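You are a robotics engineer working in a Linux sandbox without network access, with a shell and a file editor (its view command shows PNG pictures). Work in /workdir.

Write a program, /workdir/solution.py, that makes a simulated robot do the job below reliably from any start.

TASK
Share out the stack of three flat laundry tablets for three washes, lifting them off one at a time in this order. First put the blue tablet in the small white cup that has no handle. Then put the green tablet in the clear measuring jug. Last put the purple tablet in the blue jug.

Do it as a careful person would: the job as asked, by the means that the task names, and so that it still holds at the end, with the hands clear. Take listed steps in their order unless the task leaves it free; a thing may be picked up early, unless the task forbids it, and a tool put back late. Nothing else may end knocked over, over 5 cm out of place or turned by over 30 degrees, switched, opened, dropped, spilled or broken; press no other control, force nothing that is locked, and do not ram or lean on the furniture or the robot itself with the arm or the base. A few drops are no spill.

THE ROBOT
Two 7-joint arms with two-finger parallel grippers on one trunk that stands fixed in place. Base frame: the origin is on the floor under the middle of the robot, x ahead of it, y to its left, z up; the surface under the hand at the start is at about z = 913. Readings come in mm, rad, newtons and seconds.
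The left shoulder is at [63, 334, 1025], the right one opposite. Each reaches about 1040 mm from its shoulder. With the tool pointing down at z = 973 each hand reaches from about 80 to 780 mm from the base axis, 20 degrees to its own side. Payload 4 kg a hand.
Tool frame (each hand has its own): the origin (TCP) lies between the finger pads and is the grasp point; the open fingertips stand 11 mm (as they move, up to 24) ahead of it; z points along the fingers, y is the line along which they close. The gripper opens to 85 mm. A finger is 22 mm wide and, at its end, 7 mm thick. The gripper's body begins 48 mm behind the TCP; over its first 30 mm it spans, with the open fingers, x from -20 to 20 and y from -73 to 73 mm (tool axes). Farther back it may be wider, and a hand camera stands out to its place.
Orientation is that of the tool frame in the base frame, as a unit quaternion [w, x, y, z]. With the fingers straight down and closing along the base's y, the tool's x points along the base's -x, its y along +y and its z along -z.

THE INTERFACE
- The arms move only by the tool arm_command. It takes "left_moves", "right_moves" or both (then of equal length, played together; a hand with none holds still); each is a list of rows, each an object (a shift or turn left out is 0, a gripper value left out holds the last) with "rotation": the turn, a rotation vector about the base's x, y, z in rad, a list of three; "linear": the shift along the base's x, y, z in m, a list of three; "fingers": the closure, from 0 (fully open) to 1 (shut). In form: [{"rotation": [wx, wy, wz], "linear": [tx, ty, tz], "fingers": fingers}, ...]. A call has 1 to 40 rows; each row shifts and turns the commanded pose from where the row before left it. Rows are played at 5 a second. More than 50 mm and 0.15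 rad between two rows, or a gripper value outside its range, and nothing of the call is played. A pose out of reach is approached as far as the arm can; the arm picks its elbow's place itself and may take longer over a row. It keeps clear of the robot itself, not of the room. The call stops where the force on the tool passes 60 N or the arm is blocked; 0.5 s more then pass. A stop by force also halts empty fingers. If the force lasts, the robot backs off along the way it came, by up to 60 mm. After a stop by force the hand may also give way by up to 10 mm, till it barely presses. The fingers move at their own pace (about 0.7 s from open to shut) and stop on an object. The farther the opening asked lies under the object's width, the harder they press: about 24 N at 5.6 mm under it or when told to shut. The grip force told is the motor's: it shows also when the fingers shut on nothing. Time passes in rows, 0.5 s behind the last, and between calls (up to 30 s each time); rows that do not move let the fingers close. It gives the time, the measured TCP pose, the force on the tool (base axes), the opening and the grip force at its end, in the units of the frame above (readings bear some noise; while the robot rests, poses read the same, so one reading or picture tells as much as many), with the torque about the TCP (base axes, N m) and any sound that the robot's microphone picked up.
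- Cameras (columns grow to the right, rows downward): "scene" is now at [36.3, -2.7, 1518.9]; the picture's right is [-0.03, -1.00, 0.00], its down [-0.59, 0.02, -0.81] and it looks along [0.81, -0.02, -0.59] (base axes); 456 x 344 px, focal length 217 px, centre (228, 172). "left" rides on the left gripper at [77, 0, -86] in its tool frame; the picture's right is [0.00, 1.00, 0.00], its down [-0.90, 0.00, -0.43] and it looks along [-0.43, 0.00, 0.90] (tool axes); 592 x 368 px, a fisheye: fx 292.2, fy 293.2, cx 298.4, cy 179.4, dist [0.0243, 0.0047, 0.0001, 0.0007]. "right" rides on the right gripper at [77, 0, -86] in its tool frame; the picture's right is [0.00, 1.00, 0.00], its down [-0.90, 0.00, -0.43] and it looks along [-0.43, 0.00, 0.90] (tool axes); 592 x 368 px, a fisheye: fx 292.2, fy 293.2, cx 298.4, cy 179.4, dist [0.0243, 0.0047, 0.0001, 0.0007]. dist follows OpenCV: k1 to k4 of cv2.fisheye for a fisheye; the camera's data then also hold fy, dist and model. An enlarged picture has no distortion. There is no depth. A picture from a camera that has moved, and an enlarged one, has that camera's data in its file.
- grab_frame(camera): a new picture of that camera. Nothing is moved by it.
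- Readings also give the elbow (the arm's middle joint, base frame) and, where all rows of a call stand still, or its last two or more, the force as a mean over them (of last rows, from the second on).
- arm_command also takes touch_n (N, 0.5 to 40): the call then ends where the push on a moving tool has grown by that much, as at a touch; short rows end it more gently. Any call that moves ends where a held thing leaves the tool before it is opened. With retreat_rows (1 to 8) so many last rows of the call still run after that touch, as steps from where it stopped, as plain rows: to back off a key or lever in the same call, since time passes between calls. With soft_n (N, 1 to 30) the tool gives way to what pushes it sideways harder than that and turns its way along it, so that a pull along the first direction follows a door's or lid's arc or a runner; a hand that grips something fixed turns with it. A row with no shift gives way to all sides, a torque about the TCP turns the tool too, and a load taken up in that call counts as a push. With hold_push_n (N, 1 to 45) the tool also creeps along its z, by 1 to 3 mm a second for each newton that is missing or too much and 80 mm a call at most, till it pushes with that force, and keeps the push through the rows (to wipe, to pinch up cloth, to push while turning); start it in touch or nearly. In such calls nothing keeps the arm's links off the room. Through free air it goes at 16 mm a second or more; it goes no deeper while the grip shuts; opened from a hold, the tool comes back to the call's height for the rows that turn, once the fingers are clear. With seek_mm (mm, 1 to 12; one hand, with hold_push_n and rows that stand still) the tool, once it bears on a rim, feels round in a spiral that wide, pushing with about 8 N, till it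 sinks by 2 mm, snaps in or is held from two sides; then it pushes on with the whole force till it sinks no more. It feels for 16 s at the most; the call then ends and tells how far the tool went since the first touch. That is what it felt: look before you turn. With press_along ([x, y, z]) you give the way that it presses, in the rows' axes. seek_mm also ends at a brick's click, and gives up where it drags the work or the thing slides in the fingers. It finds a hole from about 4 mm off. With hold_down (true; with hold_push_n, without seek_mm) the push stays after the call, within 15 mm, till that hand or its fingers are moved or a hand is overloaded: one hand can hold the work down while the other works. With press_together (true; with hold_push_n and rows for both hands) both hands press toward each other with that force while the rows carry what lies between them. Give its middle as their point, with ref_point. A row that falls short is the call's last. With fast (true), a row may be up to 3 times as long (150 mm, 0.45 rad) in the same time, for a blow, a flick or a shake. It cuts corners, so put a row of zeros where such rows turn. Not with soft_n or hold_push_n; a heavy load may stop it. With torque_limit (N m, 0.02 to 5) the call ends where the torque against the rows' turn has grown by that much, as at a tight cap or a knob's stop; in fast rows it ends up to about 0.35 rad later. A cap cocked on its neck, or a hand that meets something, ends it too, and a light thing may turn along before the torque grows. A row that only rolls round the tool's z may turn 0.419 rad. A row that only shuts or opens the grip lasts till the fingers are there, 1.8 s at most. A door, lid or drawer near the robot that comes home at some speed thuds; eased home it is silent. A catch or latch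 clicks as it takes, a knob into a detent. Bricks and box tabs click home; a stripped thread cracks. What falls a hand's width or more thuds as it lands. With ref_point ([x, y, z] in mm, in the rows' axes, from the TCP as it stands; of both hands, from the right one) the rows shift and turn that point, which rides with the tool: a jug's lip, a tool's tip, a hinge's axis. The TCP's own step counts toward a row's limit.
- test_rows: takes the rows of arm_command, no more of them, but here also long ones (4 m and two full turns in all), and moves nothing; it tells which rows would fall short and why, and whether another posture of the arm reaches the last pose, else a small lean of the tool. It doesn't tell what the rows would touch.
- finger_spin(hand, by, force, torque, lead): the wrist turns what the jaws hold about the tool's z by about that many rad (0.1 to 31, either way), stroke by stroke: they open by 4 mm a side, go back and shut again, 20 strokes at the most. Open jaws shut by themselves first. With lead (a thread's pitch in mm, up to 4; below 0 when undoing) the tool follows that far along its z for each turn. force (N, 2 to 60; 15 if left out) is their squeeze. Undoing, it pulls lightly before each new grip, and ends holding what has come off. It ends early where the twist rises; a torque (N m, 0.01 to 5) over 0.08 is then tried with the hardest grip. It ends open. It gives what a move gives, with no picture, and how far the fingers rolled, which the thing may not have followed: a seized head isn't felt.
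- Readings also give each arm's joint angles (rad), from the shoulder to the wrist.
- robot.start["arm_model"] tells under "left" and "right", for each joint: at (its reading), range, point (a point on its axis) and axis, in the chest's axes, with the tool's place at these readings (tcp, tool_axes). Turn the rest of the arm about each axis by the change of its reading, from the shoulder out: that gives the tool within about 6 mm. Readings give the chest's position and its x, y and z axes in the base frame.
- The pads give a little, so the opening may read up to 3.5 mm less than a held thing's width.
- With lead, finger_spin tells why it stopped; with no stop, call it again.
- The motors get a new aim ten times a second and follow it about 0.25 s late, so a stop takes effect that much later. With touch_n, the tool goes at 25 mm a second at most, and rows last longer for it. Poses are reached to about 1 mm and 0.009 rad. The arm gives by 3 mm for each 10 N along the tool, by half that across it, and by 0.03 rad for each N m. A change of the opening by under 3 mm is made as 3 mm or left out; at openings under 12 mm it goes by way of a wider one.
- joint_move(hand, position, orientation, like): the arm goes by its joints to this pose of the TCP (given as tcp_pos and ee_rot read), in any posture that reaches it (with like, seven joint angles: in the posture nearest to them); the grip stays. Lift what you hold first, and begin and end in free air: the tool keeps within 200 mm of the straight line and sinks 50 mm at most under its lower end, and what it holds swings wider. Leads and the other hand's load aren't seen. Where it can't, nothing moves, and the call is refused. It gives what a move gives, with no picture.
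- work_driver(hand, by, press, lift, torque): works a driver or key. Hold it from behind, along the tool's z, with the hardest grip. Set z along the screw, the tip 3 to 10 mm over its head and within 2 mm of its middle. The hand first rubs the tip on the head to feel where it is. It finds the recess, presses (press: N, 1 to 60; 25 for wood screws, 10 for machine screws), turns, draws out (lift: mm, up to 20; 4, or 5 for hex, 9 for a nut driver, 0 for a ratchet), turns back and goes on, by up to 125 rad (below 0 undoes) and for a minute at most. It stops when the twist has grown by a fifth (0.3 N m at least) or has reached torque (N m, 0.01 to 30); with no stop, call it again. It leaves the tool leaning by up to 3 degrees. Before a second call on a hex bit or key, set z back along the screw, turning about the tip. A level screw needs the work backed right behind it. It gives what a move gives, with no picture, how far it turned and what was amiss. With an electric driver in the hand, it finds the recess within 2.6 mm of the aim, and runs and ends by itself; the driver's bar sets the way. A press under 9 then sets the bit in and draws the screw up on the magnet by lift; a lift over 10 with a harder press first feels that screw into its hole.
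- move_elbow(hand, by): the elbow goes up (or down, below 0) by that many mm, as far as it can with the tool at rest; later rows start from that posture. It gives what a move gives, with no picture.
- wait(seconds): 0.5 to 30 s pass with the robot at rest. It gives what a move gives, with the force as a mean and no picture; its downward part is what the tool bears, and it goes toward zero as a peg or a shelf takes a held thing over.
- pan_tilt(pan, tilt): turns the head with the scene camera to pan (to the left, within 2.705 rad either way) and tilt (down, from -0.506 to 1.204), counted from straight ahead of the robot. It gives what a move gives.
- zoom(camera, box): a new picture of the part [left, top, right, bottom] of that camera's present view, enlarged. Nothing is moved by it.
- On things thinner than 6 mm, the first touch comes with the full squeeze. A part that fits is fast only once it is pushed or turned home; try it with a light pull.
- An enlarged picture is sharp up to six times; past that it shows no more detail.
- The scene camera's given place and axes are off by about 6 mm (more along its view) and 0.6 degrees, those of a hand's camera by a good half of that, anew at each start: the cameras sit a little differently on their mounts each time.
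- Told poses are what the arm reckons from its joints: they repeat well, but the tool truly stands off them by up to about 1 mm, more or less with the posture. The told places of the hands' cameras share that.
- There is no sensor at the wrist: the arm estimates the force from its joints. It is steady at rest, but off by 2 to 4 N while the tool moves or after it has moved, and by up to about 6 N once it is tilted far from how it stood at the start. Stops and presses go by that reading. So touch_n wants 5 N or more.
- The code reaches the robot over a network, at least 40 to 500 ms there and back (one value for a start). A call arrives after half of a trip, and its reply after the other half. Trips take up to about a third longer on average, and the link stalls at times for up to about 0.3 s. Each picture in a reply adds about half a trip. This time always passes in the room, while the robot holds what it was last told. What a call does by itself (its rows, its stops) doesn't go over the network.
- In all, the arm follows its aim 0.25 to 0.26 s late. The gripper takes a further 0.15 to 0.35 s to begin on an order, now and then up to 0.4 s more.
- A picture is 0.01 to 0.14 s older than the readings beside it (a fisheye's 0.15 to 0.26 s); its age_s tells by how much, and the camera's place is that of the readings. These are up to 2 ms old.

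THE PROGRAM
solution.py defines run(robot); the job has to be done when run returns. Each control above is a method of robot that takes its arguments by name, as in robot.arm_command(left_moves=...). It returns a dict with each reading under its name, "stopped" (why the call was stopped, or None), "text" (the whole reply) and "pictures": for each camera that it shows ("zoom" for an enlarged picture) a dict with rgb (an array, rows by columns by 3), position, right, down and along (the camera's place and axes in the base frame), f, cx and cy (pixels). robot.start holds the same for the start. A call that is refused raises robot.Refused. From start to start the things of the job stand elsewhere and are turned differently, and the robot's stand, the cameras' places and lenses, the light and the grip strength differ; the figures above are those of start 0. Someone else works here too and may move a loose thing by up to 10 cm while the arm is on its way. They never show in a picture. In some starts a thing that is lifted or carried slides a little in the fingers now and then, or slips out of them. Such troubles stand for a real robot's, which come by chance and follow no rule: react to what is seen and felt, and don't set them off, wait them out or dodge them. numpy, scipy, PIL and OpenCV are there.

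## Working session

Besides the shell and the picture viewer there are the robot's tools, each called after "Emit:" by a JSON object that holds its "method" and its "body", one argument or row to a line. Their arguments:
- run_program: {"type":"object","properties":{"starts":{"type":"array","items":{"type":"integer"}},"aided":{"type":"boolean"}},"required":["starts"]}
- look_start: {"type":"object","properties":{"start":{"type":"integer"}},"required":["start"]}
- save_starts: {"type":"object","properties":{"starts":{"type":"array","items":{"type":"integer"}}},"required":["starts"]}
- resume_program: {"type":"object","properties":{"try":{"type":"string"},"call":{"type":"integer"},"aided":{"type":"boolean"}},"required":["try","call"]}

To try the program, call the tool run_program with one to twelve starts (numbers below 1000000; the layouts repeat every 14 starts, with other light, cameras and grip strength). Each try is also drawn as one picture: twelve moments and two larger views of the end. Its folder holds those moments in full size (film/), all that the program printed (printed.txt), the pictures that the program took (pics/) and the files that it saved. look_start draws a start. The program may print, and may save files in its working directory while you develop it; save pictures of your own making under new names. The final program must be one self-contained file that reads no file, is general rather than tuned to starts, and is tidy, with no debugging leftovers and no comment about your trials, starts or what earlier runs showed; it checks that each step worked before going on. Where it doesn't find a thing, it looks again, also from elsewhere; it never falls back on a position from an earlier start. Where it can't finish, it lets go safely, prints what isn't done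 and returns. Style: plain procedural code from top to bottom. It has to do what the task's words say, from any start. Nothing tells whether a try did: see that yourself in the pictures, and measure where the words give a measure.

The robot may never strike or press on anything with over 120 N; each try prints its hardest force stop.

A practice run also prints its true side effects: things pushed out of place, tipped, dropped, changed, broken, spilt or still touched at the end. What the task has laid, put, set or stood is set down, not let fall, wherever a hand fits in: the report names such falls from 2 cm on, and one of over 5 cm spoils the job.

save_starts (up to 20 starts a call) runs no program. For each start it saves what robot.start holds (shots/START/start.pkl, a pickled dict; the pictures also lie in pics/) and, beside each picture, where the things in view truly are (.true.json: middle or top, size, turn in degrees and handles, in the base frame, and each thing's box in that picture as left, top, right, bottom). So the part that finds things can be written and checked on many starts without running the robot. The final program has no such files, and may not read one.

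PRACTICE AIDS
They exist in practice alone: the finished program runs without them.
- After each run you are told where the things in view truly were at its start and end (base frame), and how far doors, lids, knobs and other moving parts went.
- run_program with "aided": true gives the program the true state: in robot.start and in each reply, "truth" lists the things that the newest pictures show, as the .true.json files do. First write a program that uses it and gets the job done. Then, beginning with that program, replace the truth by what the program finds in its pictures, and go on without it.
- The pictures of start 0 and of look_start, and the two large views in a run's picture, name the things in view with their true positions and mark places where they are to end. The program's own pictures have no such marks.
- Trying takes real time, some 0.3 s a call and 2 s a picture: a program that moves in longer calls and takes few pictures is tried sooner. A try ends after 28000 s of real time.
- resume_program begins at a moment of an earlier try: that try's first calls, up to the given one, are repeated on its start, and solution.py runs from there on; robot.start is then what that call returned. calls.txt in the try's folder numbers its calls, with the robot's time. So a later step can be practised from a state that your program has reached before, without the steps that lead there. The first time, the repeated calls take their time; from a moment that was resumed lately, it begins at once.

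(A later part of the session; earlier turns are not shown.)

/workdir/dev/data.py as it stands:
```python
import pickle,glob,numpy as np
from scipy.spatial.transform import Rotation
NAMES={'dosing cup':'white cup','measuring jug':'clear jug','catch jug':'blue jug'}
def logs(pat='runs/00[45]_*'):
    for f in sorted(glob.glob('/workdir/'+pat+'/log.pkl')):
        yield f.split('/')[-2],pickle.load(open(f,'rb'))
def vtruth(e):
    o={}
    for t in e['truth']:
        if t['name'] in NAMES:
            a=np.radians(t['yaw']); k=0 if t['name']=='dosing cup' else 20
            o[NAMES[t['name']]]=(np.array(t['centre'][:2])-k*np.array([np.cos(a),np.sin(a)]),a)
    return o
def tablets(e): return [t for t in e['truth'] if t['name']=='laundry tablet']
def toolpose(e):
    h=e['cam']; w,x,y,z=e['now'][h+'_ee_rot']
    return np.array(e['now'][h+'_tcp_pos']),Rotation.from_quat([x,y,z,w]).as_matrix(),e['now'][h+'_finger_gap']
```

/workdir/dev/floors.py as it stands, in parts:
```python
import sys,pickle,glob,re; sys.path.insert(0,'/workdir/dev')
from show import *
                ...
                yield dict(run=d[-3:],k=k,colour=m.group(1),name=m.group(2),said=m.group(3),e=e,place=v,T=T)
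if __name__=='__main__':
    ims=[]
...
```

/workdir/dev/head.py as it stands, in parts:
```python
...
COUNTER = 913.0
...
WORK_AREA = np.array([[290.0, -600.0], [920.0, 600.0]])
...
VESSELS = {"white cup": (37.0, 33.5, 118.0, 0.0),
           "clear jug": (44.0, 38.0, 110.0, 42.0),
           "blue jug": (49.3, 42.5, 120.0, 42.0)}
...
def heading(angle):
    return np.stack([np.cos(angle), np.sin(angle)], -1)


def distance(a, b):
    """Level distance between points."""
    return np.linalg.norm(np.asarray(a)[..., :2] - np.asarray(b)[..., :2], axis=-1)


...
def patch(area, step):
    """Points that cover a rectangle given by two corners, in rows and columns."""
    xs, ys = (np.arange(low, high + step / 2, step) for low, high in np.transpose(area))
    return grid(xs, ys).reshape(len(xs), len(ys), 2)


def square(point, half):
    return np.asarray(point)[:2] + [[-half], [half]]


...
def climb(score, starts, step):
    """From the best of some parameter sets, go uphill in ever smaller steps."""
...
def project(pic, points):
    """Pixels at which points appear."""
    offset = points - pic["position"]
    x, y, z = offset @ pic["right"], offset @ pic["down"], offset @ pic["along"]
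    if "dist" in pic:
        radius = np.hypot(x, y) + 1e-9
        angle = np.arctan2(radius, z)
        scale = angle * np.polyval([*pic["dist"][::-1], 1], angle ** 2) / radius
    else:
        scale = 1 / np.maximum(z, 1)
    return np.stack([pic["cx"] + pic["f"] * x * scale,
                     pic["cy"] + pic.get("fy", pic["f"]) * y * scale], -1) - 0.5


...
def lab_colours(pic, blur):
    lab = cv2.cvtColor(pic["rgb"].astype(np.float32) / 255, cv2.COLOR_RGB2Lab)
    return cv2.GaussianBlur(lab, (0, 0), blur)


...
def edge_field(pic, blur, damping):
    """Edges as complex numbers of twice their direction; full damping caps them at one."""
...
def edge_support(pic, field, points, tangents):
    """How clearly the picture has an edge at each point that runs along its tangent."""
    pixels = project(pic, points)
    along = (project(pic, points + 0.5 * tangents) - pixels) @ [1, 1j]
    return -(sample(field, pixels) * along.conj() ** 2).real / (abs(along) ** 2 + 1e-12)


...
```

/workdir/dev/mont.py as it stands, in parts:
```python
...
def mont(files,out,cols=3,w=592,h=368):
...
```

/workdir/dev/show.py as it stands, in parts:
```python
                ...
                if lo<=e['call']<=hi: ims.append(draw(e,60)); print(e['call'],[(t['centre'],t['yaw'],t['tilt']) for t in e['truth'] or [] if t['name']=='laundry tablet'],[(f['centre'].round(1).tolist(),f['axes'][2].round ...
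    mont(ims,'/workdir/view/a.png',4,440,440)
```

Emit:
{"method": "run_program", "body": {
  "starts": [330,331,332,333,334,335,336,337,338,339,340,341],
  "aided": true
}}

```text
start 330: the program ran to its end; ended at 32 s after 31 calls; force stops 0; side effects: none; picture: runs/012_start330/film.png
truly, at the start (base frame, mm): laundry tablet middle [480.0, 20.0, 940.0], turned 180.0 degrees; dosing cup middle [637.0, 140.0, 972.0], turned 135.0 degrees; laundry tablet middle [480.0, 20.0, 929.0], turned 180.0 degrees; measuring jug middle [762.0, -11.0, 968.0], turned 4.0 degrees; laundry tablet middle [480.0, 20.0, 918.0], turned 180.0 degrees; catch jug middle [590.0, -138.0, 973.0], turned 118.0 degrees; cold tap handle middle [724.0, 290.0, 1038.0], turned to 0.0 degrees (shut 0.0, open 180.0)
truly, at the end (base frame, mm): laundry tablet middle [480.0, 20.0, 940.0], turned 180.0 degrees; dosing cup middle [637.0, 140.0, 972.0], turned 135.0 degrees; laundry tablet middle [480.0, 20.0, 929.0], turned 180.0 degrees; measuring jug middle [762.0, -11.0, 968.0], turned 4.0 degrees; laundry tablet middle [480.0, 20.0, 918.0], turned 180.0 degrees; catch jug middle [590.0, -138.0, 973.0], turned 118.0 degrees
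truly, parts that move: cold tap handle turns from 0 (shut) to 180 (open) degrees: 0 at the start, 0 to 0 on the way, 0 at the end; stain remover trigger turns from 0 (shut) to 24 (open) degrees: -0 at the start, -0 to -0 on the way, -0 at the end; hot tap handle turns from 0 (shut) to 180 (open) degrees: 0 at the start, 0 to 0 on the way, 0 at the end

start 331: the program ran to its end; ended at 45 s after 32 calls; force stops 0; side effects: none; picture: runs/012_start331/film.png
truly, at the start (base frame, mm): laundry tablet middle [480.0, 70.0, 940.0], turned 180.0 degrees; dosing cup middle [779.0, 255.0, 972.0], turned 93.0 degrees; laundry tablet middle [480.0, 70.0, 929.0], turned 180.0 degrees; measuring jug middle [743.0, -73.0, 968.0], turned 168.0 degrees; laundry tablet middle [480.0, 70.0, 918.0], turned 180.0 degrees; catch jug middle [498.0, -313.0, 973.0], turned -33.0 degrees
truly, at the end (base frame, mm): laundry tablet middle [480.0, 70.0, 940.0], turned 180.0 degrees; dosing cup middle [779.0, 255.0, 972.0], turned 93.0 degrees; laundry tablet middle [480.0, 70.0, 929.0], turned 180.0 degrees; measuring jug middle [743.0, -73.0, 968.0], turned 168.0 degrees; laundry tablet middle [480.0, 70.0, 918.0], turned 180.0 degrees; catch jug middle [498.0, -313.0, 973.0], turned -33.0 degrees
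truly, parts that move: stain remover trigger turns from 0 (shut) to 24 (open) degrees: -0 at the start, -0 to -0 on the way, -0 at the end; cold tap handle turns from 0 (shut) to 180 (open) degrees: 0 at the start, 0 to 0 on the way, 0 at the end; hot tap handle turns from 0 (shut) to 180 (open) degrees: 0 at the start, 0 to 0 on the way, 0 at the end

start 332: the program ran to its end; ended at 38 s after 33 calls; force stops 0; side effects: none; picture: runs/012_start332/film.png
truly, at the start (base frame, mm): laundry tablet middle [480.0, -180.0, 940.0], turned 180.0 degrees; dosing cup middle [710.0, 168.0, 972.0], turned 55.0 degrees; laundry tablet middle [480.0, -180.0, 929.0], turned 180.0 degrees; measuring jug middle [670.0, -252.0, 968.0], turned 134.0 degrees; laundry tablet middle [480.0, -180.0, 918.0], turned 180.0 degrees; catch jug middle [429.0, -322.0, 973.0], turned 150.0 degrees; cold tap handle middle [724.0, 90.0, 1038.0], turned to 0.0 degrees (shut 0.0, open 180.0)
truly, at the end (base frame, mm): laundry tablet middle [480.0, -180.0, 940.0], turned 180.0 degrees; dosing cup middle [710.0, 168.0, 972.0], turned 55.0 degrees; laundry tablet middle [480.0, -180.0, 929.0], turned 180.0 degrees; measuring jug middle [670.0, -252.0, 968.0], turned 134.0 degrees; laundry tablet middle [480.0, -180.0, 918.0], turned 180.0 degrees; catch jug middle [429.0, -322.0, 973.0], turned 150.0 degrees
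truly, parts that move: cold tap handle turns from 0 (shut) to 180 (open) degrees: 0 at the start, 0 to 0 on the way, 0 at the end; stain remover trigger turns from 0 (shut) to 24 (open) degrees: -0 at the start, -0 to -0 on the way, -0 at the end; hot tap handle turns from 0 (shut) to 180 (open) degrees: 0 at the start, 0 to 0 on the way, 0 at the end

start 333: the program ran to its end; ended at 32 s after 31 calls; force stops 0; side effects: none; picture: runs/012_start333/film.png
truly, at the start (base frame, mm): laundry tablet middle [480.0, 20.0, 940.0], turned 180.0 degrees; dosing cup middle [780.0, 166.0, 972.0], turned -1.0 degrees; laundry tablet middle [480.0, 20.0, 929.0], turned 180.0 degrees; measuring jug middle [651.0, 130.0, 968.0], turned -171.0 degrees; laundry tablet middle [480.0, 20.0, 918.0], turned 180.0 degrees; catch jug middle [766.0, -176.0, 973.0], turned 9.0 degrees; cold tap handle middle [724.0, 290.0, 1038.0], turned to 0.0 degrees (shut 0.0, open 180.0)
truly, at the end (base frame, mm): laundry tablet middle [480.0, 20.0, 940.0], turned 180.0 degrees; dosing cup middle [780.0, 166.0, 972.0], turned -1.0 degrees; measuring jug middle [651.0, 130.0, 968.0], turned -171.0 degrees; catch jug middle [766.0, -176.0, 973.0], turned 9.0 degrees
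truly, parts that move: cold tap handle turns from 0 (shut) to 180 (open) degrees: 0 at the start, 0 to 0 on the way, 0 at the end; stain remover trigger turns from 0 (shut) to 24 (open) degrees: -0 at the start, -0 to -0 on the way, -0 at the end; hot tap handle turns from 0 (shut) to 180 (open) degrees: 0 at the start, 0 to 0 on the way, 0 at the end

start 334: the program ran to its end; ended at 44 s after 31 calls; force stops 0; side effects: none; picture: runs/012_start334/film.png
truly, at the start (base frame, mm): laundry tablet middle [480.0, -30.0, 940.0], turned 180.0 degrees; dosing cup middle [703.0, 300.0, 972.0], turned -170.0 degrees; laundry tablet middle [480.0, -30.0, 929.0], turned 180.0 degrees; measuring jug middle [768.0, -19.0, 968.0], turned -39.0 degrees; laundry tablet middle [480.0, -30.0, 918.0], turned 180.0 degrees; catch jug middle [488.0, -389.0, 973.0], turned 156.0 degrees; cold tap handle middle [724.0, 240.0, 1038.0], turned to 0.0 degrees (shut 0.0, open 180.0)
truly, at the end (base frame, mm): laundry tablet middle [480.0, -30.0, 940.0], turned 180.0 degrees; dosing cup middle [703.0, 300.0, 972.0], turned -170.0 degrees; laundry tablet middle [480.0, -30.0, 929.0], turned 180.0 degrees; measuring jug middle [768.0, -19.0, 968.0], turned -39.0 degrees; laundry tablet middle [480.0, -30.0, 918.0], turned 180.0 degrees; catch jug middle [488.0, -389.0, 973.0], turned 156.0 degrees
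truly, parts that move: cold tap handle turns from 0 (shut) to 180 (open) degrees: 0 at the start, 0 to 0 on the way, 0 at the end; stain remover trigger turns from 0 (shut) to 24 (open) degrees: -0 at the start, -0 to -0 on the way, -0 at the end; hot tap handle turns from 0 (shut) to 180 (open) degrees: 0 at the start, 0 to 0 on the way, 0 at the end

start 335: the program ran to its end; ended at 39 s after 31 calls; force stops 0; side effects: none; picture: runs/012_start335/film.png
truly, at the start (base frame, mm): laundry tablet middle [530.0, 20.0, 940.0], turned 180.0 degrees; dosing cup middle [648.0, 149.0, 972.0], turned 72.0 degrees; laundry tablet middle [530.0, 20.0, 929.0], turned 180.0 degrees; measuring jug middle [826.0, 93.0, 968.0], turned -111.0 degrees; laundry tablet middle [530.0, 20.0, 918.0], turned 180.0 degrees; catch jug middle [674.0, -166.0, 973.0], turned -138.0 degrees
truly, at the end (base frame, mm): laundry tablet middle [530.0, 20.0, 940.0], turned 180.0 degrees; dosing cup middle [648.0, 149.0, 972.0], turned 72.0 degrees; laundry tablet middle [530.0, 20.0, 929.0], turned 180.0 degrees; measuring jug middle [826.0, 93.0, 968.0], turned -111.0 degrees; laundry tablet middle [530.0, 20.0, 918.0], turned 180.0 degrees; catch jug middle [674.0, -166.0, 973.0], turned -138.0 degrees
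truly, parts that move: cold tap handle turns from 0 (shut) to 180 (open) degrees: 0 at the start, 0 to 0 on the way, 0 at the end; stain remover trigger turns from 0 (shut) to 24 (open) degrees: -0 at the start, -0 to -0 on the way, -0 at the end; hot tap handle turns from 0 (shut) to 180 (open) degrees: 0 at the start, 0 to 0 on the way, 0 at the end

start 336: the program ran to its end; ended at 37 s after 32 calls; force stops 0; side effects: none; picture: runs/012_start336/film.png
truly, at the start (base frame, mm): laundry tablet middle [530.0, 20.0, 940.0], turned 180.0 degrees; dosing cup middle [850.0, 248.0, 972.0], turned 180.0 degrees; laundry tablet middle [530.0, 20.0, 929.0], turned 180.0 degrees; measuring jug middle [771.0, 10.0, 968.0], turned -154.0 degrees; laundry tablet middle [530.0, 20.0, 918.0], turned 180.0 degrees; catch jug middle [789.0, -205.0, 973.0], turned -36.0 degrees
truly, at the end (base frame, mm): laundry tablet middle [530.0, 20.0, 940.0], turned 180.0 degrees; dosing cup middle [850.0, 248.0, 972.0], turned 180.0 degrees; measuring jug middle [771.0, 10.0, 968.0], turned -154.0 degrees; catch jug middle [789.0, -205.0, 973.0], turned -36.0 degrees
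truly, parts that move: stain remover trigger turns from 0 (shut) to 24 (open) degrees: -0 at the start, -0 to -0 on the way, -0 at the end; cold tap handle turns from 0 (shut) to 180 (open) degrees: 0 at the start, 0 to 0 on the way, 0 at the end; hot tap handle turns from 0 (shut) to 180 (open) degrees: 0 at the start, 0 to 0 on the way, 0 at the end

start 337: the program ran to its end; ended at 32 s after 33 calls; force stops 0; side effects: none; picture: runs/012_start337/film.png
truly, at the start (base frame, mm): laundry tablet middle [480.0, 20.0, 940.0], turned 180.0 degrees; dosing cup middle [576.0, 209.0, 972.0], turned -77.0 degrees; laundry tablet middle [480.0, 20.0, 929.0], turned 180.0 degrees; measuring jug middle [707.0, 79.0, 968.0], turned 90.0 degrees; laundry tablet middle [480.0, 20.0, 918.0], turned 180.0 degrees; catch jug middle [686.0, -308.0, 973.0], turned -65.0 degrees; cold tap handle middle [724.0, 290.0, 1038.0], turned to 0.0 degrees (shut 0.0, open 180.0)
truly, at the end (base frame, mm): laundry tablet middle [480.0, 20.0, 940.0], turned 180.0 degrees; dosing cup middle [576.0, 209.0, 972.0], turned -77.0 degrees; laundry tablet middle [480.0, 20.0, 929.0], turned 180.0 degrees; measuring jug middle [707.0, 79.0, 968.0], turned 90.0 degrees; laundry tablet middle [480.0, 20.0, 918.0], turned 180.0 degrees; catch jug middle [686.0, -308.0, 973.0], turned -65.0 degrees
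truly, parts that move: cold tap handle turns from 0 (shut) to 180 (open) degrees: 0 at the start, 0 to 0 on the way, 0 at the end; hot tap handle turns from 0 (shut) to 180 (open) degrees: 0 at the start, 0 to 0 on the way, 0 at the end; stain remover trigger turns from 0 (shut) to 24 (open) degrees: -0 at the start, -0 to -0 on the way, -0 at the end

start 338: the program ran to its end; ended at 34 s after 32 calls; force stops 0; side effects: none; picture: runs/012_start338/film.png
truly, at the start (base frame, mm): laundry tablet middle [480.0, 20.0, 940.0], turned 180.0 degrees; dosing cup middle [779.0, 35.0, 972.0], turned 80.0 degrees; laundry tablet middle [480.0, 20.0, 929.0], turned 180.0 degrees; measuring jug middle [552.0, 156.0, 968.0], turned 175.0 degrees; laundry tablet middle [480.0, 20.0, 918.0], turned 180.0 degrees; catch jug middle [568.0, -319.0, 973.0], turned 39.0 degrees; cold tap handle middle [724.0, 290.0, 1038.0], turned to 0.0 degrees (shut 0.0, open 180.0)
truly, at the end (base frame, mm): laundry tablet middle [480.0, 20.0, 940.0], turned 180.0 degrees; dosing cup middle [779.0, 35.0, 972.0], turned 80.0 degrees; laundry tablet middle [480.0, 20.0, 929.0], turned 180.0 degrees; measuring jug middle [552.0, 156.0, 968.0], turned 175.0 degrees; laundry tablet middle [480.0, 20.0, 918.0], turned 180.0 degrees; catch jug middle [568.0, -319.0, 973.0], turned 39.0 degrees
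truly, parts that move: cold tap handle turns from 0 (shut) to 180 (open) degrees: 0 at the start, 0 to 0 on the way, 0 at the end; stain remover trigger turns from 0 (shut) to 24 (open) degrees: -0 at the start, -0 to -0 on the way, -0 at the end; hot tap handle turns from 0 (shut) to 180 (open) degrees: 0 at the start, 0 to 0 on the way, 0 at the end

start 339: the program ran to its end; ended at 53 s after 32 calls; force stops 0; side effects: none; picture: runs/012_start339/film.png
truly, at the start (base frame, mm): laundry tablet middle [530.0, 70.0, 940.0], turned 180.0 degrees; dosing cup middle [835.0, 272.0, 972.0], turned -68.0 degrees; laundry tablet middle [530.0, 70.0, 929.0], turned 180.0 degrees; measuring jug middle [791.0, -121.0, 968.0], turned 129.0 degrees; laundry tablet middle [530.0, 70.0, 918.0], turned 180.0 degrees; catch jug middle [728.0, 101.0, 973.0], turned 110.0 degrees
truly, at the end (base frame, mm): laundry tablet middle [530.0, 70.0, 940.0], turned 180.0 degrees; dosing cup middle [835.0, 272.0, 972.0], turned -68.0 degrees; laundry tablet middle [530.0, 70.0, 929.0], turned 180.0 degrees; measuring jug middle [791.0, -121.0, 968.0], turned 129.0 degrees; laundry tablet middle [530.0, 70.0, 918.0], turned 180.0 degrees; catch jug middle [728.0, 101.0, 973.0], turned 110.0 degrees; cold tap handle middle [774.0, 340.0, 1038.0], turned to 0.0 degrees (shut 0.0, open 180.0); stain remover trigger middle [858.0, 436.0, 1166.0], turned to -0.0 degrees (shut 0.0, open 24.0); sink plug middle [738.0, 298.0, 925.0], turned -150.0 degrees; stain remover spray bottle middle [862.0, 405.0, 1058.0], turned -83.0 degrees
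truly, parts that move: cold tap handle turns from 0 (shut) to 180 (open) degrees: 0 at the start, 0 to 0 on the way, 0 at the end; hot tap handle turns from 0 (shut) to 180 (open) degrees: 0 at the start, 0 to 0 on the way, 0 at the end; stain remover trigger turns from 0 (shut) to 24 (open) degrees: -0 at the start, -0 to -0 on the way, -0 at the end

start 340: the program ran to its end; ended at 33 s after 31 calls; force stops 0; side effects: none; picture: runs/012_start340/film.png
truly, at the start (base frame, mm): laundry tablet middle [530.0, 20.0, 940.0], turned 180.0 degrees; dosing cup middle [658.0, 135.0, 972.0], turned 52.0 degrees; laundry tablet middle [530.0, 20.0, 929.0], turned 180.0 degrees; measuring jug middle [684.0, -33.0, 968.0], turned -152.0 degrees; laundry tablet middle [530.0, 20.0, 918.0], turned 180.0 degrees; catch jug middle [820.0, -209.0, 973.0], turned 164.0 degrees
truly, at the end (base frame, mm): laundry tablet middle [530.0, 20.0, 940.0], turned 180.0 degrees; dosing cup middle [658.0, 135.0, 972.0], turned 52.0 degrees; laundry tablet middle [530.0, 20.0, 929.0], turned 180.0 degrees; measuring jug middle [684.0, -33.0, 968.0], turned -152.0 degrees; laundry tablet middle [530.0, 20.0, 918.0], turned 180.0 degrees; catch jug middle [820.0, -209.0, 973.0], turned 164.0 degrees
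truly, parts that move: cold tap handle turns from 0 (shut) to 180 (open) degrees: 0 at the start, 0 to 0 on the way, 0 at the end; stain remover trigger turns from 0 (shut) to 24 (open) degrees: -0 at the start, -0 to -0 on the way, -0 at the end; hot tap handle turns from 0 (shut) to 180 (open) degrees: 0 at the start, 0 to 0 on the way, 0 at the end

start 341: the program ran to its end; ended at 39 s after 32 calls; force stops 0; side effects: none; picture: runs/012_start341/film.png
truly, at the start (base frame, mm): laundry tablet middle [480.0, 70.0, 940.0], turned 180.0 degrees; dosing cup middle [642.0, 202.0, 972.0], turned 93.0 degrees; laundry tablet middle [480.0, 70.0, 929.0], turned 180.0 degrees; measuring jug middle [739.0, -90.0, 968.0], turned 45.0 degrees; laundry tablet middle [480.0, 70.0, 918.0], turned 180.0 degrees; catch jug middle [366.0, -248.0, 973.0], turned 81.0 degrees
truly, at the end (base frame, mm): laundry tablet middle [480.0, 70.0, 940.0], turned 180.0 degrees; dosing cup middle [642.0, 202.0, 972.0], turned 93.0 degrees; laundry tablet middle [480.0, 70.0, 929.0], turned 180.0 degrees; measuring jug middle [739.0, -90.0, 968.0], turned 45.0 degrees; laundry tablet middle [480.0, 70.0, 918.0], turned 180.0 degrees; catch jug middle [366.0, -248.0, 973.0], turned 81.0 degrees
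truly, parts that move: cold tap handle turns from 0 (shut) to 180 (open) degrees: 0 at the start, 0 to 0 on the way, 0 at the end; stain remover trigger turns from 0 (shut) to 24 (open) degrees: -0 at the start, -0 to -0 on the way, -0 at the end; hot tap handle turns from 0 (shut) to 180 (open) degrees: 0 at the start, 0 to 0 on the way, 0 at the end
```

```bash
cd /workdir && cat > dev/vdata.py <<'E'
import sys,pickle,glob,re; sys.path.insert(0,'/workdir/dev')
import numpy as np
from data import vtruth
from head import distance
D=[]
def label(spot,V):
    for n,(p,a) in V.items():
        if abs(spot[:2]-p).max()<27: return n,p
    return None,None
for d in sorted(glob.glob('/workdir/runs/012*')):
    for e in pickle.load(open(d+'/log.pkl','rb')):
        if e['tag'].endswith('zoom'):
            V=vtruth(e); n,p=label(e['spot'],V); D.append(dict(run=d[-3:],kind=e['tag'][:-4],pic=e['pic'],spot=e['spot'],name=n,place=p,V=V))
for d in sorted(glob.glob('/workdir/runs/009*')+glob.glob('/workdir/runs/01[01]*')):
    if d.endswith('325'): continue
    L=pickle.load(open(d+'/log.pkl','rb')); seen=[]; V={}
    for l in open(d+'/trace.txt'):
        m=re.match(r'\d+ enlarge\(pic\d+,\[(.*)\],120\) -> pic(\d+)',l)
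        if m:
            e=L[int(m.group(2))]; spot=np.array(eval(m.group(1)))[:2]; kind='head' if e['pic']['position'][2]>1450 else 'top'
            for x in L[:int(m.group(2))+1]:
                if x['truth']: V.update(vtruth(x))
            if any(k==kind and distance(s,spot)<30 and distance(q,e['pic']['position'])<30 for k,s,q in seen): continue
            seen.append((kind,spot,e['pic']['position'])); n,p=label(spot,V); D.append(dict(run=d[-3:],kind=kind,pic=e['pic'],spot=spot,name=n,place=p,V=dict(V)))
pickle.dump(D,open('/tmp/vd.pkl','wb'))
import collections; print(collections.Counter((x['kind'],x['name']) for x in D))
E
python3 dev/vdata.py
cat > dev/e5.py <<'E'
import sys,pickle; sys.path.insert(0,'/workdir/dev')
from head import *
import head
from multiprocessing import Pool
D=pickle.load(open('/tmp/vd.pkl','rb'))
def vs(pic, field, name, places, mode):
    rim, foot, height, _ = VESSELS[name]
    taper = (rim - foot) / height
    to_eye = (pic["position"][:2] - places) @ [1, 1j]
    width = foot + taper * (pic["position"][2] - COUNTER)
    flank = np.arccos(np.minimum(width / (abs(to_eye) + 1e-9), 1))[:, None]
    angle = (np.angle(to_eye)[:, None] + np.r_[np.arange(32) * np.pi / 16, np.zeros(26)]
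             + flank * np.r_[np.zeros(32), np.linspace(-0.9, 0.9, 10), np.repeat([1, -1], 8)])
    rise = height * np.r_[np.ones(32), np.zeros(10), np.tile(np.linspace(0.08, 0.92, 8), 2)]
    flat = np.zeros_like(angle)
    points = np.dstack([places[:, None] + (foot + taper * rise)[:, None] * heading(angle), flat + COUNTER + rise])
    tangents = np.dstack([heading(angle + np.pi / 2), flat])
    tangents[:, 42:] = np.dstack([taper * heading(angle), flat + 1])[:, 42:]
    s=edge_support(pic, field, points, tangents)
    w=np.where(np.arange(58)<32,1,np.sin(flank)**2) if mode else np.ones_like(s)
    return np.average(s,1,w)
def ef(pic,blur,g,pw=1):
    lab = lab_colours(pic, blur) * np.float32([1, 2, 2])
    slope = cv2.Sobel(lab, -1, 1, 0) + 1j * cv2.Sobel(lab, -1, 0, 1)
    energy = (abs(slope) ** 2).sum(2)
    grain = g * np.median(energy) + 1e-3
    return (slope ** 2).sum(2) / (grain + energy)
CFG=[(0.9,6,0),(0.9,6,1),(0.9,2,1),(0.9,1,1),(1.3,6,1),(1.3,2,1),(1.3,1,1),(1.8,2,1)]
def job(i):
    x=D[i]; pic=x['pic']; places=patch(square(x['spot'],25),2.5).reshape(-1,2); rough=edge_field(pic,2.0,1); out=[]
    st={n:places[np.argsort(-vs(pic,rough,n,places,1))[:60]] for n in VESSELS}
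    for b,g,m in CFG:
        f=ef(pic,b,g); out.append({n:climb(lambda at: vs(pic,f,n,at,m),st[n],[1.5,1.5]) for n in VESSELS})
    return out
if __name__=='__main__':
    R=Pool(2).map(job,range(len(D))); pickle.dump(R,open('/tmp/r5.pkl','wb'))
    for k,c in enumerate(CFG):
        for kind in ('head','top'):
            T=sorted((round(float(r[k][x['name']][1]),2),x['run'],x['name'][:2]) for x,r in zip(D,R) if x['kind']==kind and x['name'])
            F=sorted(((round(float(r[k][n][1]),2),x['run'],n[:2],x['name'] and x['name'][:2]) for x,r in zip(D,R) if x['kind']==kind for n in VESSELS if n!=x['name']),reverse=True)
            print(c,kind,'T',' '.join('%.2f/%s%s'%t for t in T[:5]),' F',' '.join('%.2f/%s%s-%s'%t for t in F[:5]))
E
time python3 dev/e5.py
```

```text
Counter({('head', None): 75, ('top', None): 67, ('top', 'blue jug'): 29, ('top', 'white cup'): 28, ('head', 'white cup'): 26, ('head', 'clear jug'): 25, ('head', 'blue jug'): 25, ('top', 'clear jug'): 21})Traceback (most recent call last):
  File "/workdir/dev/e5.py", line 40, in <module>
    F=sorted(((round(float(r[k][n][1]),2),x['run'],n[:2],x['name'] and x['name'][:2]) for x,r in zip(D,R) if x['kind']==kind for n in VESSELS if n!=x['name']),reverse=True)
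TypeError: '<' not supported between instances of 'str' and 'NoneType'

real	0m39.759s
user	1m16.096s
sys	0m1.743s
```

```bash
cd /workdir && sed -i "s/x\['name'\] and x\['name'\]\[:2\]/str(x['name'])[:2]/" dev/e5.py && time python3 dev/e5.py
```

```text
(0.9, 6, 0) head T 0.43/315cl 0.44/322cl 0.47/334cl 0.49/330cl 0.55/321cl  F 0.49/331cl-bl 0.48/337cl-bl 0.48/335cl-bl 0.47/323cl-bl 0.47/314wh-bl
(0.9, 6, 0) top T 0.37/322cl 0.38/340cl 0.42/315wh 0.44/339wh 0.45/330wh  F 0.56/337cl-bl 0.56/337cl-bl 0.54/332bl-No 0.54/322cl-No 0.54/315cl-bl
(0.9, 6, 1) head T 0.43/315cl 0.44/322cl 0.47/334cl 0.49/330cl 0.55/321cl  F 0.49/331cl-bl 0.48/337cl-bl 0.47/335cl-bl 0.47/323cl-bl 0.47/314wh-bl
(0.9, 6, 1) top T 0.37/322cl 0.38/340cl 0.47/335bl 0.47/336wh 0.48/333cl  F 0.80/330cl-No 0.74/331cl-No 0.56/334cl-bl 0.55/341cl-bl 0.55/337cl-bl
(0.9, 2, 1) head T 0.58/315cl 0.58/322cl 0.59/334cl 0.64/330cl 0.67/321cl  F 0.60/311wh-cl 0.57/337cl-bl 0.57/331wh-cl 0.55/323cl-bl 0.55/312cl-bl
(0.9, 2, 1) top T 0.43/322cl 0.50/335bl 0.50/336wh 0.52/334wh 0.54/340cl  F 0.87/330cl-No 0.82/331cl-No 0.63/337cl-bl 0.63/334cl-bl 0.61/341cl-bl
(0.9, 1, 1) head T 0.64/315cl 0.64/322cl 0.64/334cl 0.70/330cl 0.72/321cl  F 0.65/311wh-cl 0.63/331wh-cl 0.61/337cl-bl 0.59/337wh-bl 0.59/335wh-cl
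(0.9, 1, 1) top T 0.45/322cl 0.52/334wh 0.52/335bl 0.52/336wh 0.56/337wh  F 0.90/330cl-No 0.84/331cl-No 0.66/337cl-bl 0.66/334cl-bl 0.64/330wh-bl
(1.3, 6, 1) head T 0.49/334cl 0.51/315cl 0.51/322cl 0.55/330cl 0.59/333cl  F 0.55/311wh-cl 0.53/331wh-cl 0.51/337cl-bl 0.51/335cl-bl 0.51/331wh-bl
(1.3, 6, 1) top T 0.39/322cl 0.41/340cl 0.47/336wh 0.49/335bl 0.51/334wh  F 0.85/330cl-No 0.76/331cl-No 0.62/337cl-bl 0.59/341cl-bl 0.59/334cl-bl
(1.3, 2, 1) head T 0.59/334cl 0.64/322cl 0.65/315cl 0.69/330cl 0.71/321cl  F 0.65/311wh-cl 0.63/331wh-cl 0.60/331wh-bl 0.60/320wh-cl 0.59/337cl-bl
(1.3, 2, 1) top T 0.44/322cl 0.49/336wh 0.50/335bl 0.53/334wh 0.56/337wh  F 0.90/330cl-No 0.85/331cl-No 0.80/336cl-No 0.68/337cl-bl 0.65/334cl-bl
(1.3, 1, 1) head T 0.63/334cl 0.68/322cl 0.70/315cl 0.74/330cl 0.74/340cl  F 0.69/311wh-cl 0.68/331wh-cl 0.64/337wh-bl 0.64/320wh-cl 0.63/331wh-bl
(1.3, 1, 1) top T 0.46/322cl 0.51/335bl 0.51/336wh 0.54/334wh 0.57/337wh  F 0.92/330cl-No 0.87/331cl-No 0.83/336cl-No 0.70/337cl-bl 0.69/330wh-bl
(1.8, 2, 1) head T 0.62/334cl 0.67/315cl 0.68/322cl 0.68/333cl 0.72/301cl  F 0.68/331wh-cl 0.68/311wh-cl 0.66/320wh-cl 0.62/314wh-cl 0.62/314wh-bl
(1.8, 2, 1) top T 0.45/322cl 0.48/336wh 0.51/335bl 0.53/334wh 0.57/337wh  F 0.91/330cl-No 0.85/331cl-No 0.81/336cl-No 0.71/337cl-bl 0.70/334cl-bl
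real	0m38.098s
user	1m12.918s
sys	0m1.557s
```

```bash
cd /workdir && cat > /tmp/v.py <<'E'
import sys,pickle; sys.path.insert(0,'/workdir/dev')
from show import *
D=pickle.load(open('/tmp/vd.pkl','rb')); R=pickle.load(open('/tmp/r5.pkl','rb')); k=1
def dv(x,n,p,s):
    im=x['pic']['rgb'][...,::-1].copy(); rim,foot,h,_=VESSELS[n]; a=np.linspace(0,6.283,33)
    for r,z in((rim,h),(foot,0)):
        for q in project(x['pic'],np.c_[p+r*heading(a),np.full(33,COUNTER+z)]): cv2.circle(im,tuple(q.round().astype(int)),1,(0,0,255),-1)
    cv2.putText(im,'%s %s %.2f %s'%(x['run'],n,s,x['name']),(4,22),0,.7,(0,0,255),2); return im
T=sorted([(r[k]['clear jug'][1],i) for i,(x,r) in enumerate(zip(D,R)) if x['kind']=='head' and x['name']=='clear jug'])[:4]
ims=[dv(D[i],'clear jug',R[i][k]['clear jug'][0],s) for s,i in T]
for kind,c in(('head',4),('top',4)):
    F=sorted([(r[k][n][1],i,n) for i,(x,r) in enumerate(zip(D,R)) for n in VESSELS if x['kind']==kind and not x['name']],reverse=True)
    print(kind,[(round(s,2),D[i]['run'],n) for s,i,n in F[:12]])
    ims+=[dv(D[i],n,R[i][k][n][0],s) for s,i,n in F[:c]]
mont(ims,'/workdir/view/a.png',4,456,400)
E
python3 /tmp/v.py
```

```text
head [(np.float64(0.33), '301', 'white cup'), (np.float64(0.31), '301', 'clear jug'), (np.float64(0.3), '322', 'clear jug'), (np.float64(0.3), '332', 'blue jug'), (np.float64(0.3), '310', 'clear jug'), (np.float64(0.3), '310', 'white cup'), (np.float64(0.29), '313', 'blue jug'), (np.float64(0.29), '301', 'blue jug'), (np.float64(0.29), '322', 'clear jug'), (np.float64(0.29), '337', 'white cup'), (np.float64(0.29), '337', 'clear jug'), (np.float64(0.29), '330', 'blue jug')]
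top [(np.float64(0.8), '330', 'clear jug'), (np.float64(0.74), '331', 'clear jug'), (np.float64(0.47), '331', 'white cup'), (np.float64(0.46), '331', 'white cup'), (np.float64(0.44), '337', 'blue jug'), (np.float64(0.44), '332', 'white cup'), (np.float64(0.44), '330', 'white cup'), (np.float64(0.43), '332', 'blue jug'), (np.float64(0.42), '332', 'clear jug'), (np.float64(0.42), '337', 'clear jug'), (np.float64(0.41), '339', 'blue jug'), (np.float64(0.41), '315', 'white cup')]
```

View /workdir/view/a.png

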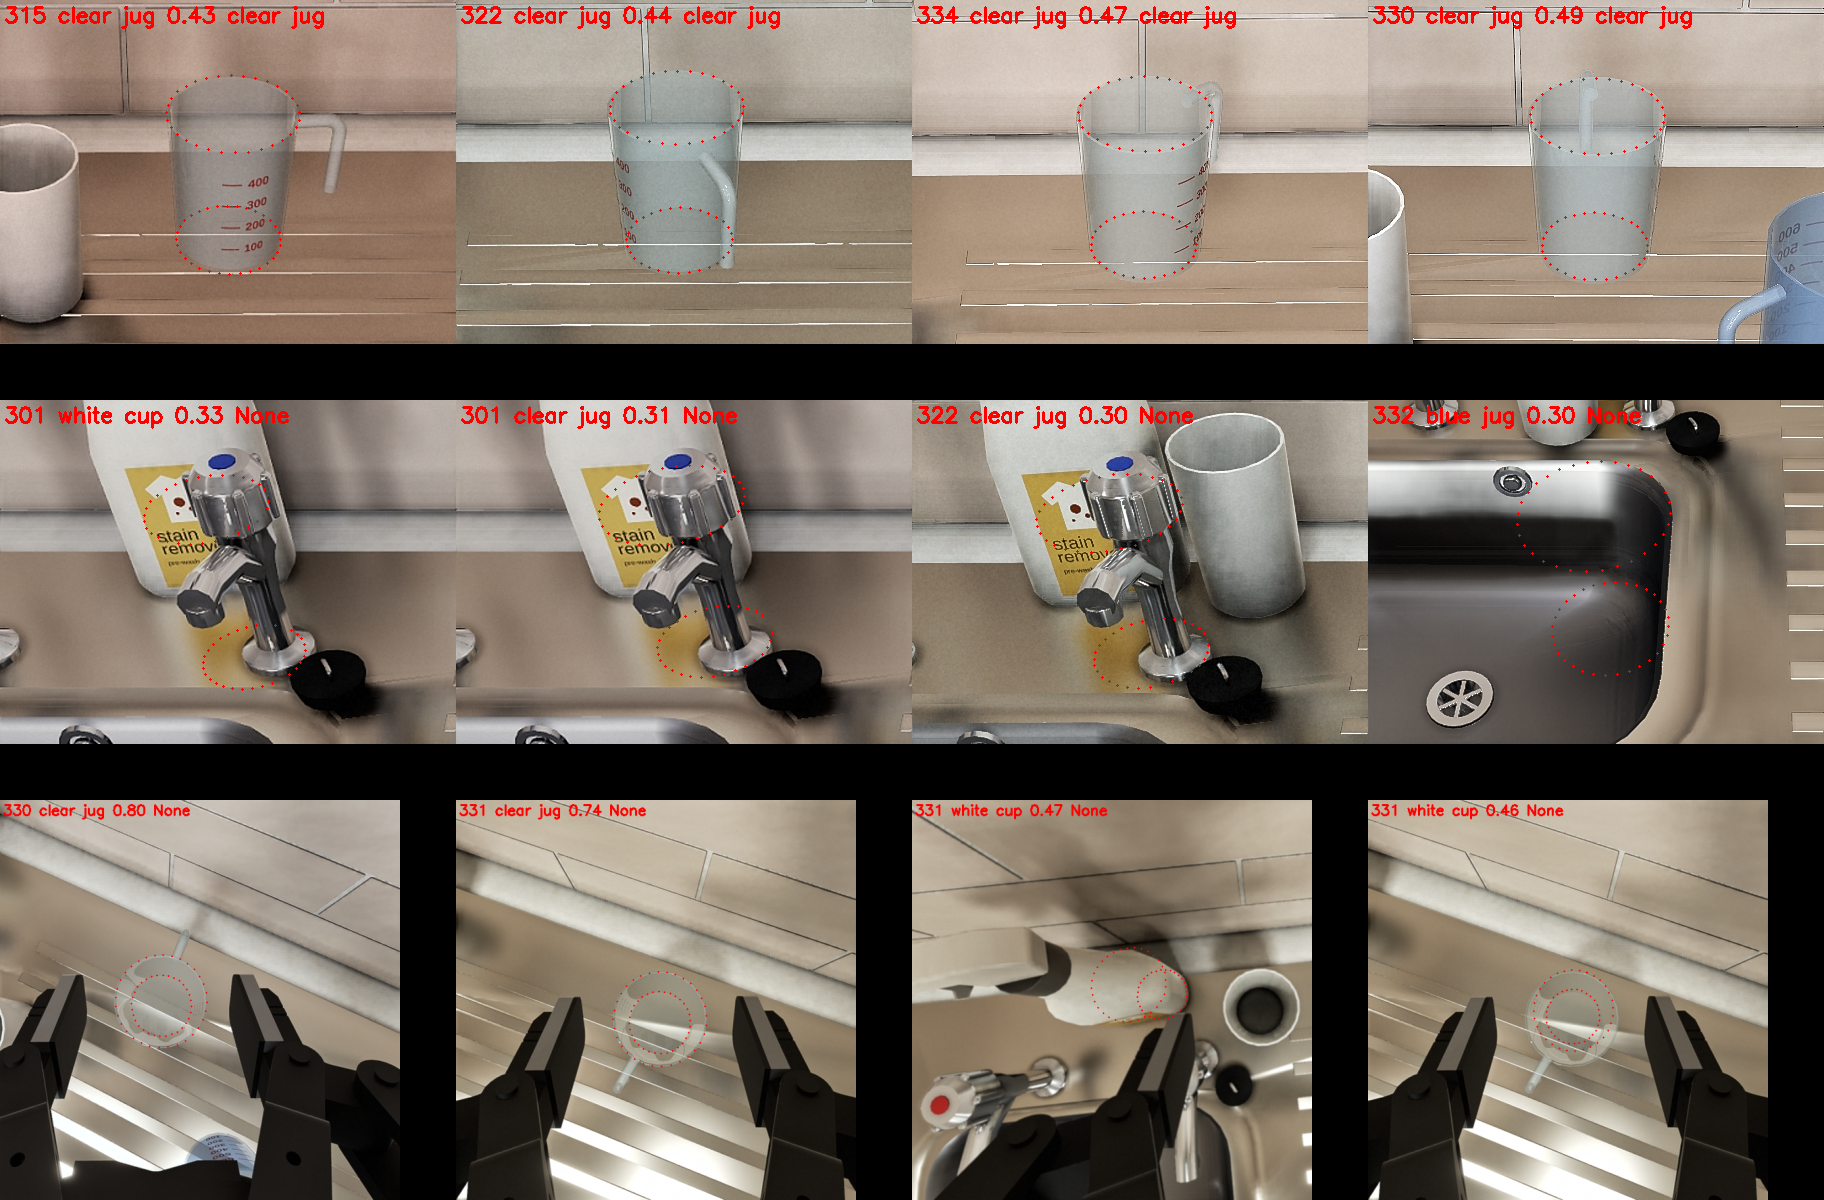

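```bash
cd /workdir && cat > /tmp/w.py <<'E'
import sys,pickle; sys.path.insert(0,'/workdir/dev')
from e5 import *
R=pickle.load(open('/tmp/r5.pkl','rb'))
for k,c in enumerate(CFG):
    for kind in ('head','top'):
        T=[];F=[];M=[];W=[]
        for x,r in zip(D,R):
            if x['kind']!=kind: continue
            n=max(r[k],key=lambda n:r[k][n][1]); p,s=r[k][n]
            near=[m for m,(q,_) in x['V'].items() if distance(p,q)<35]
            if not near: F.append((round(s,2),x['run']))
            elif near[0]!=n: W.append((round(s,2),x['run'],n[:2],near[0][:2]))
            else: T.append((round(s,2),x['run'])); M.append((round(s-max(r[k][m][1] for m in VESSELS if m!=n),2),x['run']))
        f=lambda L:' '.join('/'.join(map(str,t)) for t in L)
        print(c,kind,'T',f(sorted(T)[:4]),'| F',f(sorted(F)[::-1][:4]),'| margin',f(sorted(M)[:3]),'| wrong',f(sorted(W)[::-1][:3]))
E
python3 /tmp/w.py
```

```text
(0.9, 6, 0) head T 0.43/315 0.44/322 0.47/334 0.49/330 | F 0.33/301 0.3/332 0.3/322 0.3/313 | margin 0.14/315 0.16/322 0.17/334 | wrong 
(0.9, 6, 0) top T 0.37/322 0.38/340 0.42/315 0.42/331 | F 0.54/332 0.54/322 0.53/322 0.52/334 | margin 0.01/337 0.04/335 0.05/330 | wrong 0.24/336/wh/cl
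(0.9, 6, 1) head T 0.43/315 0.44/322 0.47/334 0.49/330 | F 0.33/301 0.3/332 0.3/322 0.3/310 | margin 0.14/315 0.16/322 0.17/334 | wrong 
(0.9, 6, 1) top T 0.3/322 0.37/322 0.38/340 0.47/335 | F 0.47/331 0.44/337 0.44/332 0.41/339 | margin 0.04/335 0.07/322 0.08/322 | wrong 0.31/336/wh/cl
(0.9, 2, 1) head T 0.58/315 0.58/322 0.59/334 0.64/330 | F 0.36/301 0.35/339 0.34/322 0.34/314 | margin 0.15/331 0.18/322 0.18/334 | wrong 
(0.9, 2, 1) top T 0.33/322 0.43/322 0.5/335 0.5/336 | F 0.51/331 0.46/339 0.46/337 0.46/335 | margin 0.01/322 0.02/335 0.09/322 | wrong 0.45/336/wh/cl
(0.9, 1, 1) head T 0.64/315 0.64/322 0.64/334 0.7/330 | F 0.39/339 0.38/301 0.36/341 0.36/337 | margin 0.13/331 0.18/311 0.18/322 | wrong 
(0.9, 1, 1) top T 0.45/322 0.52/334 0.52/335 0.52/336 | F 0.52/331 0.49/335 0.49/322 0.48/339 | margin 0.01/335 0.09/322 0.1/336 | wrong 0.51/336/wh/cl 0.35/322/cl/wh
(1.3, 6, 1) head T 0.49/334 0.51/315 0.51/322 0.55/330 | F 0.34/301 0.33/314 0.32/339 0.32/337 | margin 0.12/331 0.14/334 0.15/322 | wrong 
(1.3, 6, 1) top T 0.32/322 0.39/322 0.41/340 0.47/336 | F 0.5/331 0.45/337 0.45/335 0.44/332 | margin 0.03/322 0.03/335 0.09/322 | wrong 0.38/336/wh/cl
(1.3, 2, 1) head T 0.59/334 0.64/322 0.65/315 0.69/330 | F 0.4/339 0.38/338 0.37/314 0.37/310 | margin 0.09/331 0.14/334 0.16/320 | wrong 
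(1.3, 2, 1) top T 0.36/322 0.44/322 0.49/336 0.5/335 | F 0.52/331 0.51/335 0.48/340 0.48/322 | margin 0.01/322 0.01/335 0.09/322 | wrong 
(1.3, 1, 1) head T 0.63/334 0.68/322 0.7/315 0.74/330 | F 0.44/339 0.41/338 0.4/324 0.39/314 | margin 0.07/331 0.13/334 0.14/320 | wrong 
(1.3, 1, 1) top T 0.41/322 0.46/322 0.51/336 0.54/334 | F 0.53/335 0.53/331 0.52/322 0.5/340 | margin 0.04/322 0.08/322 0.09/336 | wrong 0.52/335/cl/bl
(1.8, 2, 1) head T 0.62/334 0.67/315 0.68/322 0.68/333 | F 0.45/301 0.43/339 0.42/310 0.39/338 | margin 0.04/331 0.07/334 0.09/320 | wrong 
(1.8, 2, 1) top T 0.45/322 0.48/336 0.53/334 0.57/337 | F 0.55/331 0.54/322 0.53/335 0.5/340 | margin 0.08/336 0.09/322 0.09/333 | wrong 0.52/335/cl/bl 0.38/322/cl/wh
```

```bash
cd /workdir && cat > dev/e6.py <<'E'
import sys,pickle,glob; sys.path.insert(0,'/workdir/dev')
from e5 import vs,ef
from head import *
from data import vtruth
from multiprocessing import Pool
H=[]
for d in sorted(glob.glob('/workdir/runs/012*')):
    L=pickle.load(open(d+'/log.pkl','rb')); H.append((d[-3:],[e['pic'] for e in L if e['tag']=='head'],vtruth(L[0])))
for d in sorted(glob.glob('/workdir/runs/009*')+glob.glob('/workdir/runs/01[01]*')):
    L=pickle.load(open(d+'/log.pkl','rb')); V={}
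    for e in L[:3]: V.update(vtruth(e) if e['truth'] else {})
    H.append((d[-3:],[L[1]['pic'],L[2]['pic']],V))
for d in sorted(glob.glob('/workdir/runs/00[456]*')):
    L=pickle.load(open(d+'/log.pkl','rb')); H.append((d[-3:],[e['pic'] for e in L if e['tag']=='tile'],vtruth([e for e in L if e['tag']=='survey'][0])))
CFG=[(1.5,6),(1.5,1.5),(1.1,1.5),(0.9,1.5)]
def job(i):
    run,pics,V=H[i]; out=[]
    for b,g in CFG:
        best={n:(0,9) for n in V}; fb=0
        for pic in pics:
            places=patch(WORK_AREA,5); f=ef(pic,b,g)
            sc=np.max([[vs(pic,f,n,row,1) for row in places] for n in VESSELS],0)
            found=(sc==ndimage.maximum_filter(sc,21))&(sc>0.1); P=places[found]; S=sc[found]; o=np.argsort(-S)
            for rank,j in enumerate(o):
                near=[n for n in V if abs(P[j]-V[n][0]).max()<28]
                if near: best[near[0]]=max(best[near[0]],(round(float(S[j]),2),rank))
                else: fb=max(fb,S[j])
        out.append((min(best.values()),round(float(fb),2),run))
    return out
if __name__=='__main__':
    R=Pool(2).map(job,range(len(H)))
    for k,c in enumerate(CFG): print(c,[(r[k][0],r[k][2]) for r in sorted(R,key=lambda r:r[k][0])[:6]],sorted(r[k][1] for r in R)[-4:],np.median([r[k][1] for r in R]))
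E
time python3 dev/e6.py
```

```text
(1.5, 6) [((0.44, 1), '322'), ((0.44, 1), 't12'), ((0.45, 1), '334'), ((0.47, 1), '336'), ((0.49, 1), '333'), ((0.49, 1), '320')] [0.39, 0.4, 0.4, 0.41] 0.34
(1.5, 1.5) [((0.52, 1), '334'), ((0.54, 1), '320'), ((0.54, 1), '322'), ((0.54, 1), 't12'), ((0.57, 1), '336'), ((0.57, 1), 'rt0')] [0.46, 0.46, 0.47, 0.5] 0.42
(1.1, 1.5) [((0.51, 1), '334'), ((0.51, 1), '322'), ((0.51, 1), 't12'), ((0.54, 1), '336'), ((0.57, 1), '315'), ((0.57, 1), '320')] [0.44, 0.46, 0.46, 0.49] 0.4
(0.9, 1.5) [((0.49, 1), '334'), ((0.49, 1), '322'), ((0.49, 1), 't12'), ((0.54, 1), '336'), ((0.55, 1), '315'), ((0.57, 1), 'rt0')] [0.44, 0.45, 0.46, 0.48] 0.39
real	3m22.360s
user	5m47.127s
sys	0m1.815s
```

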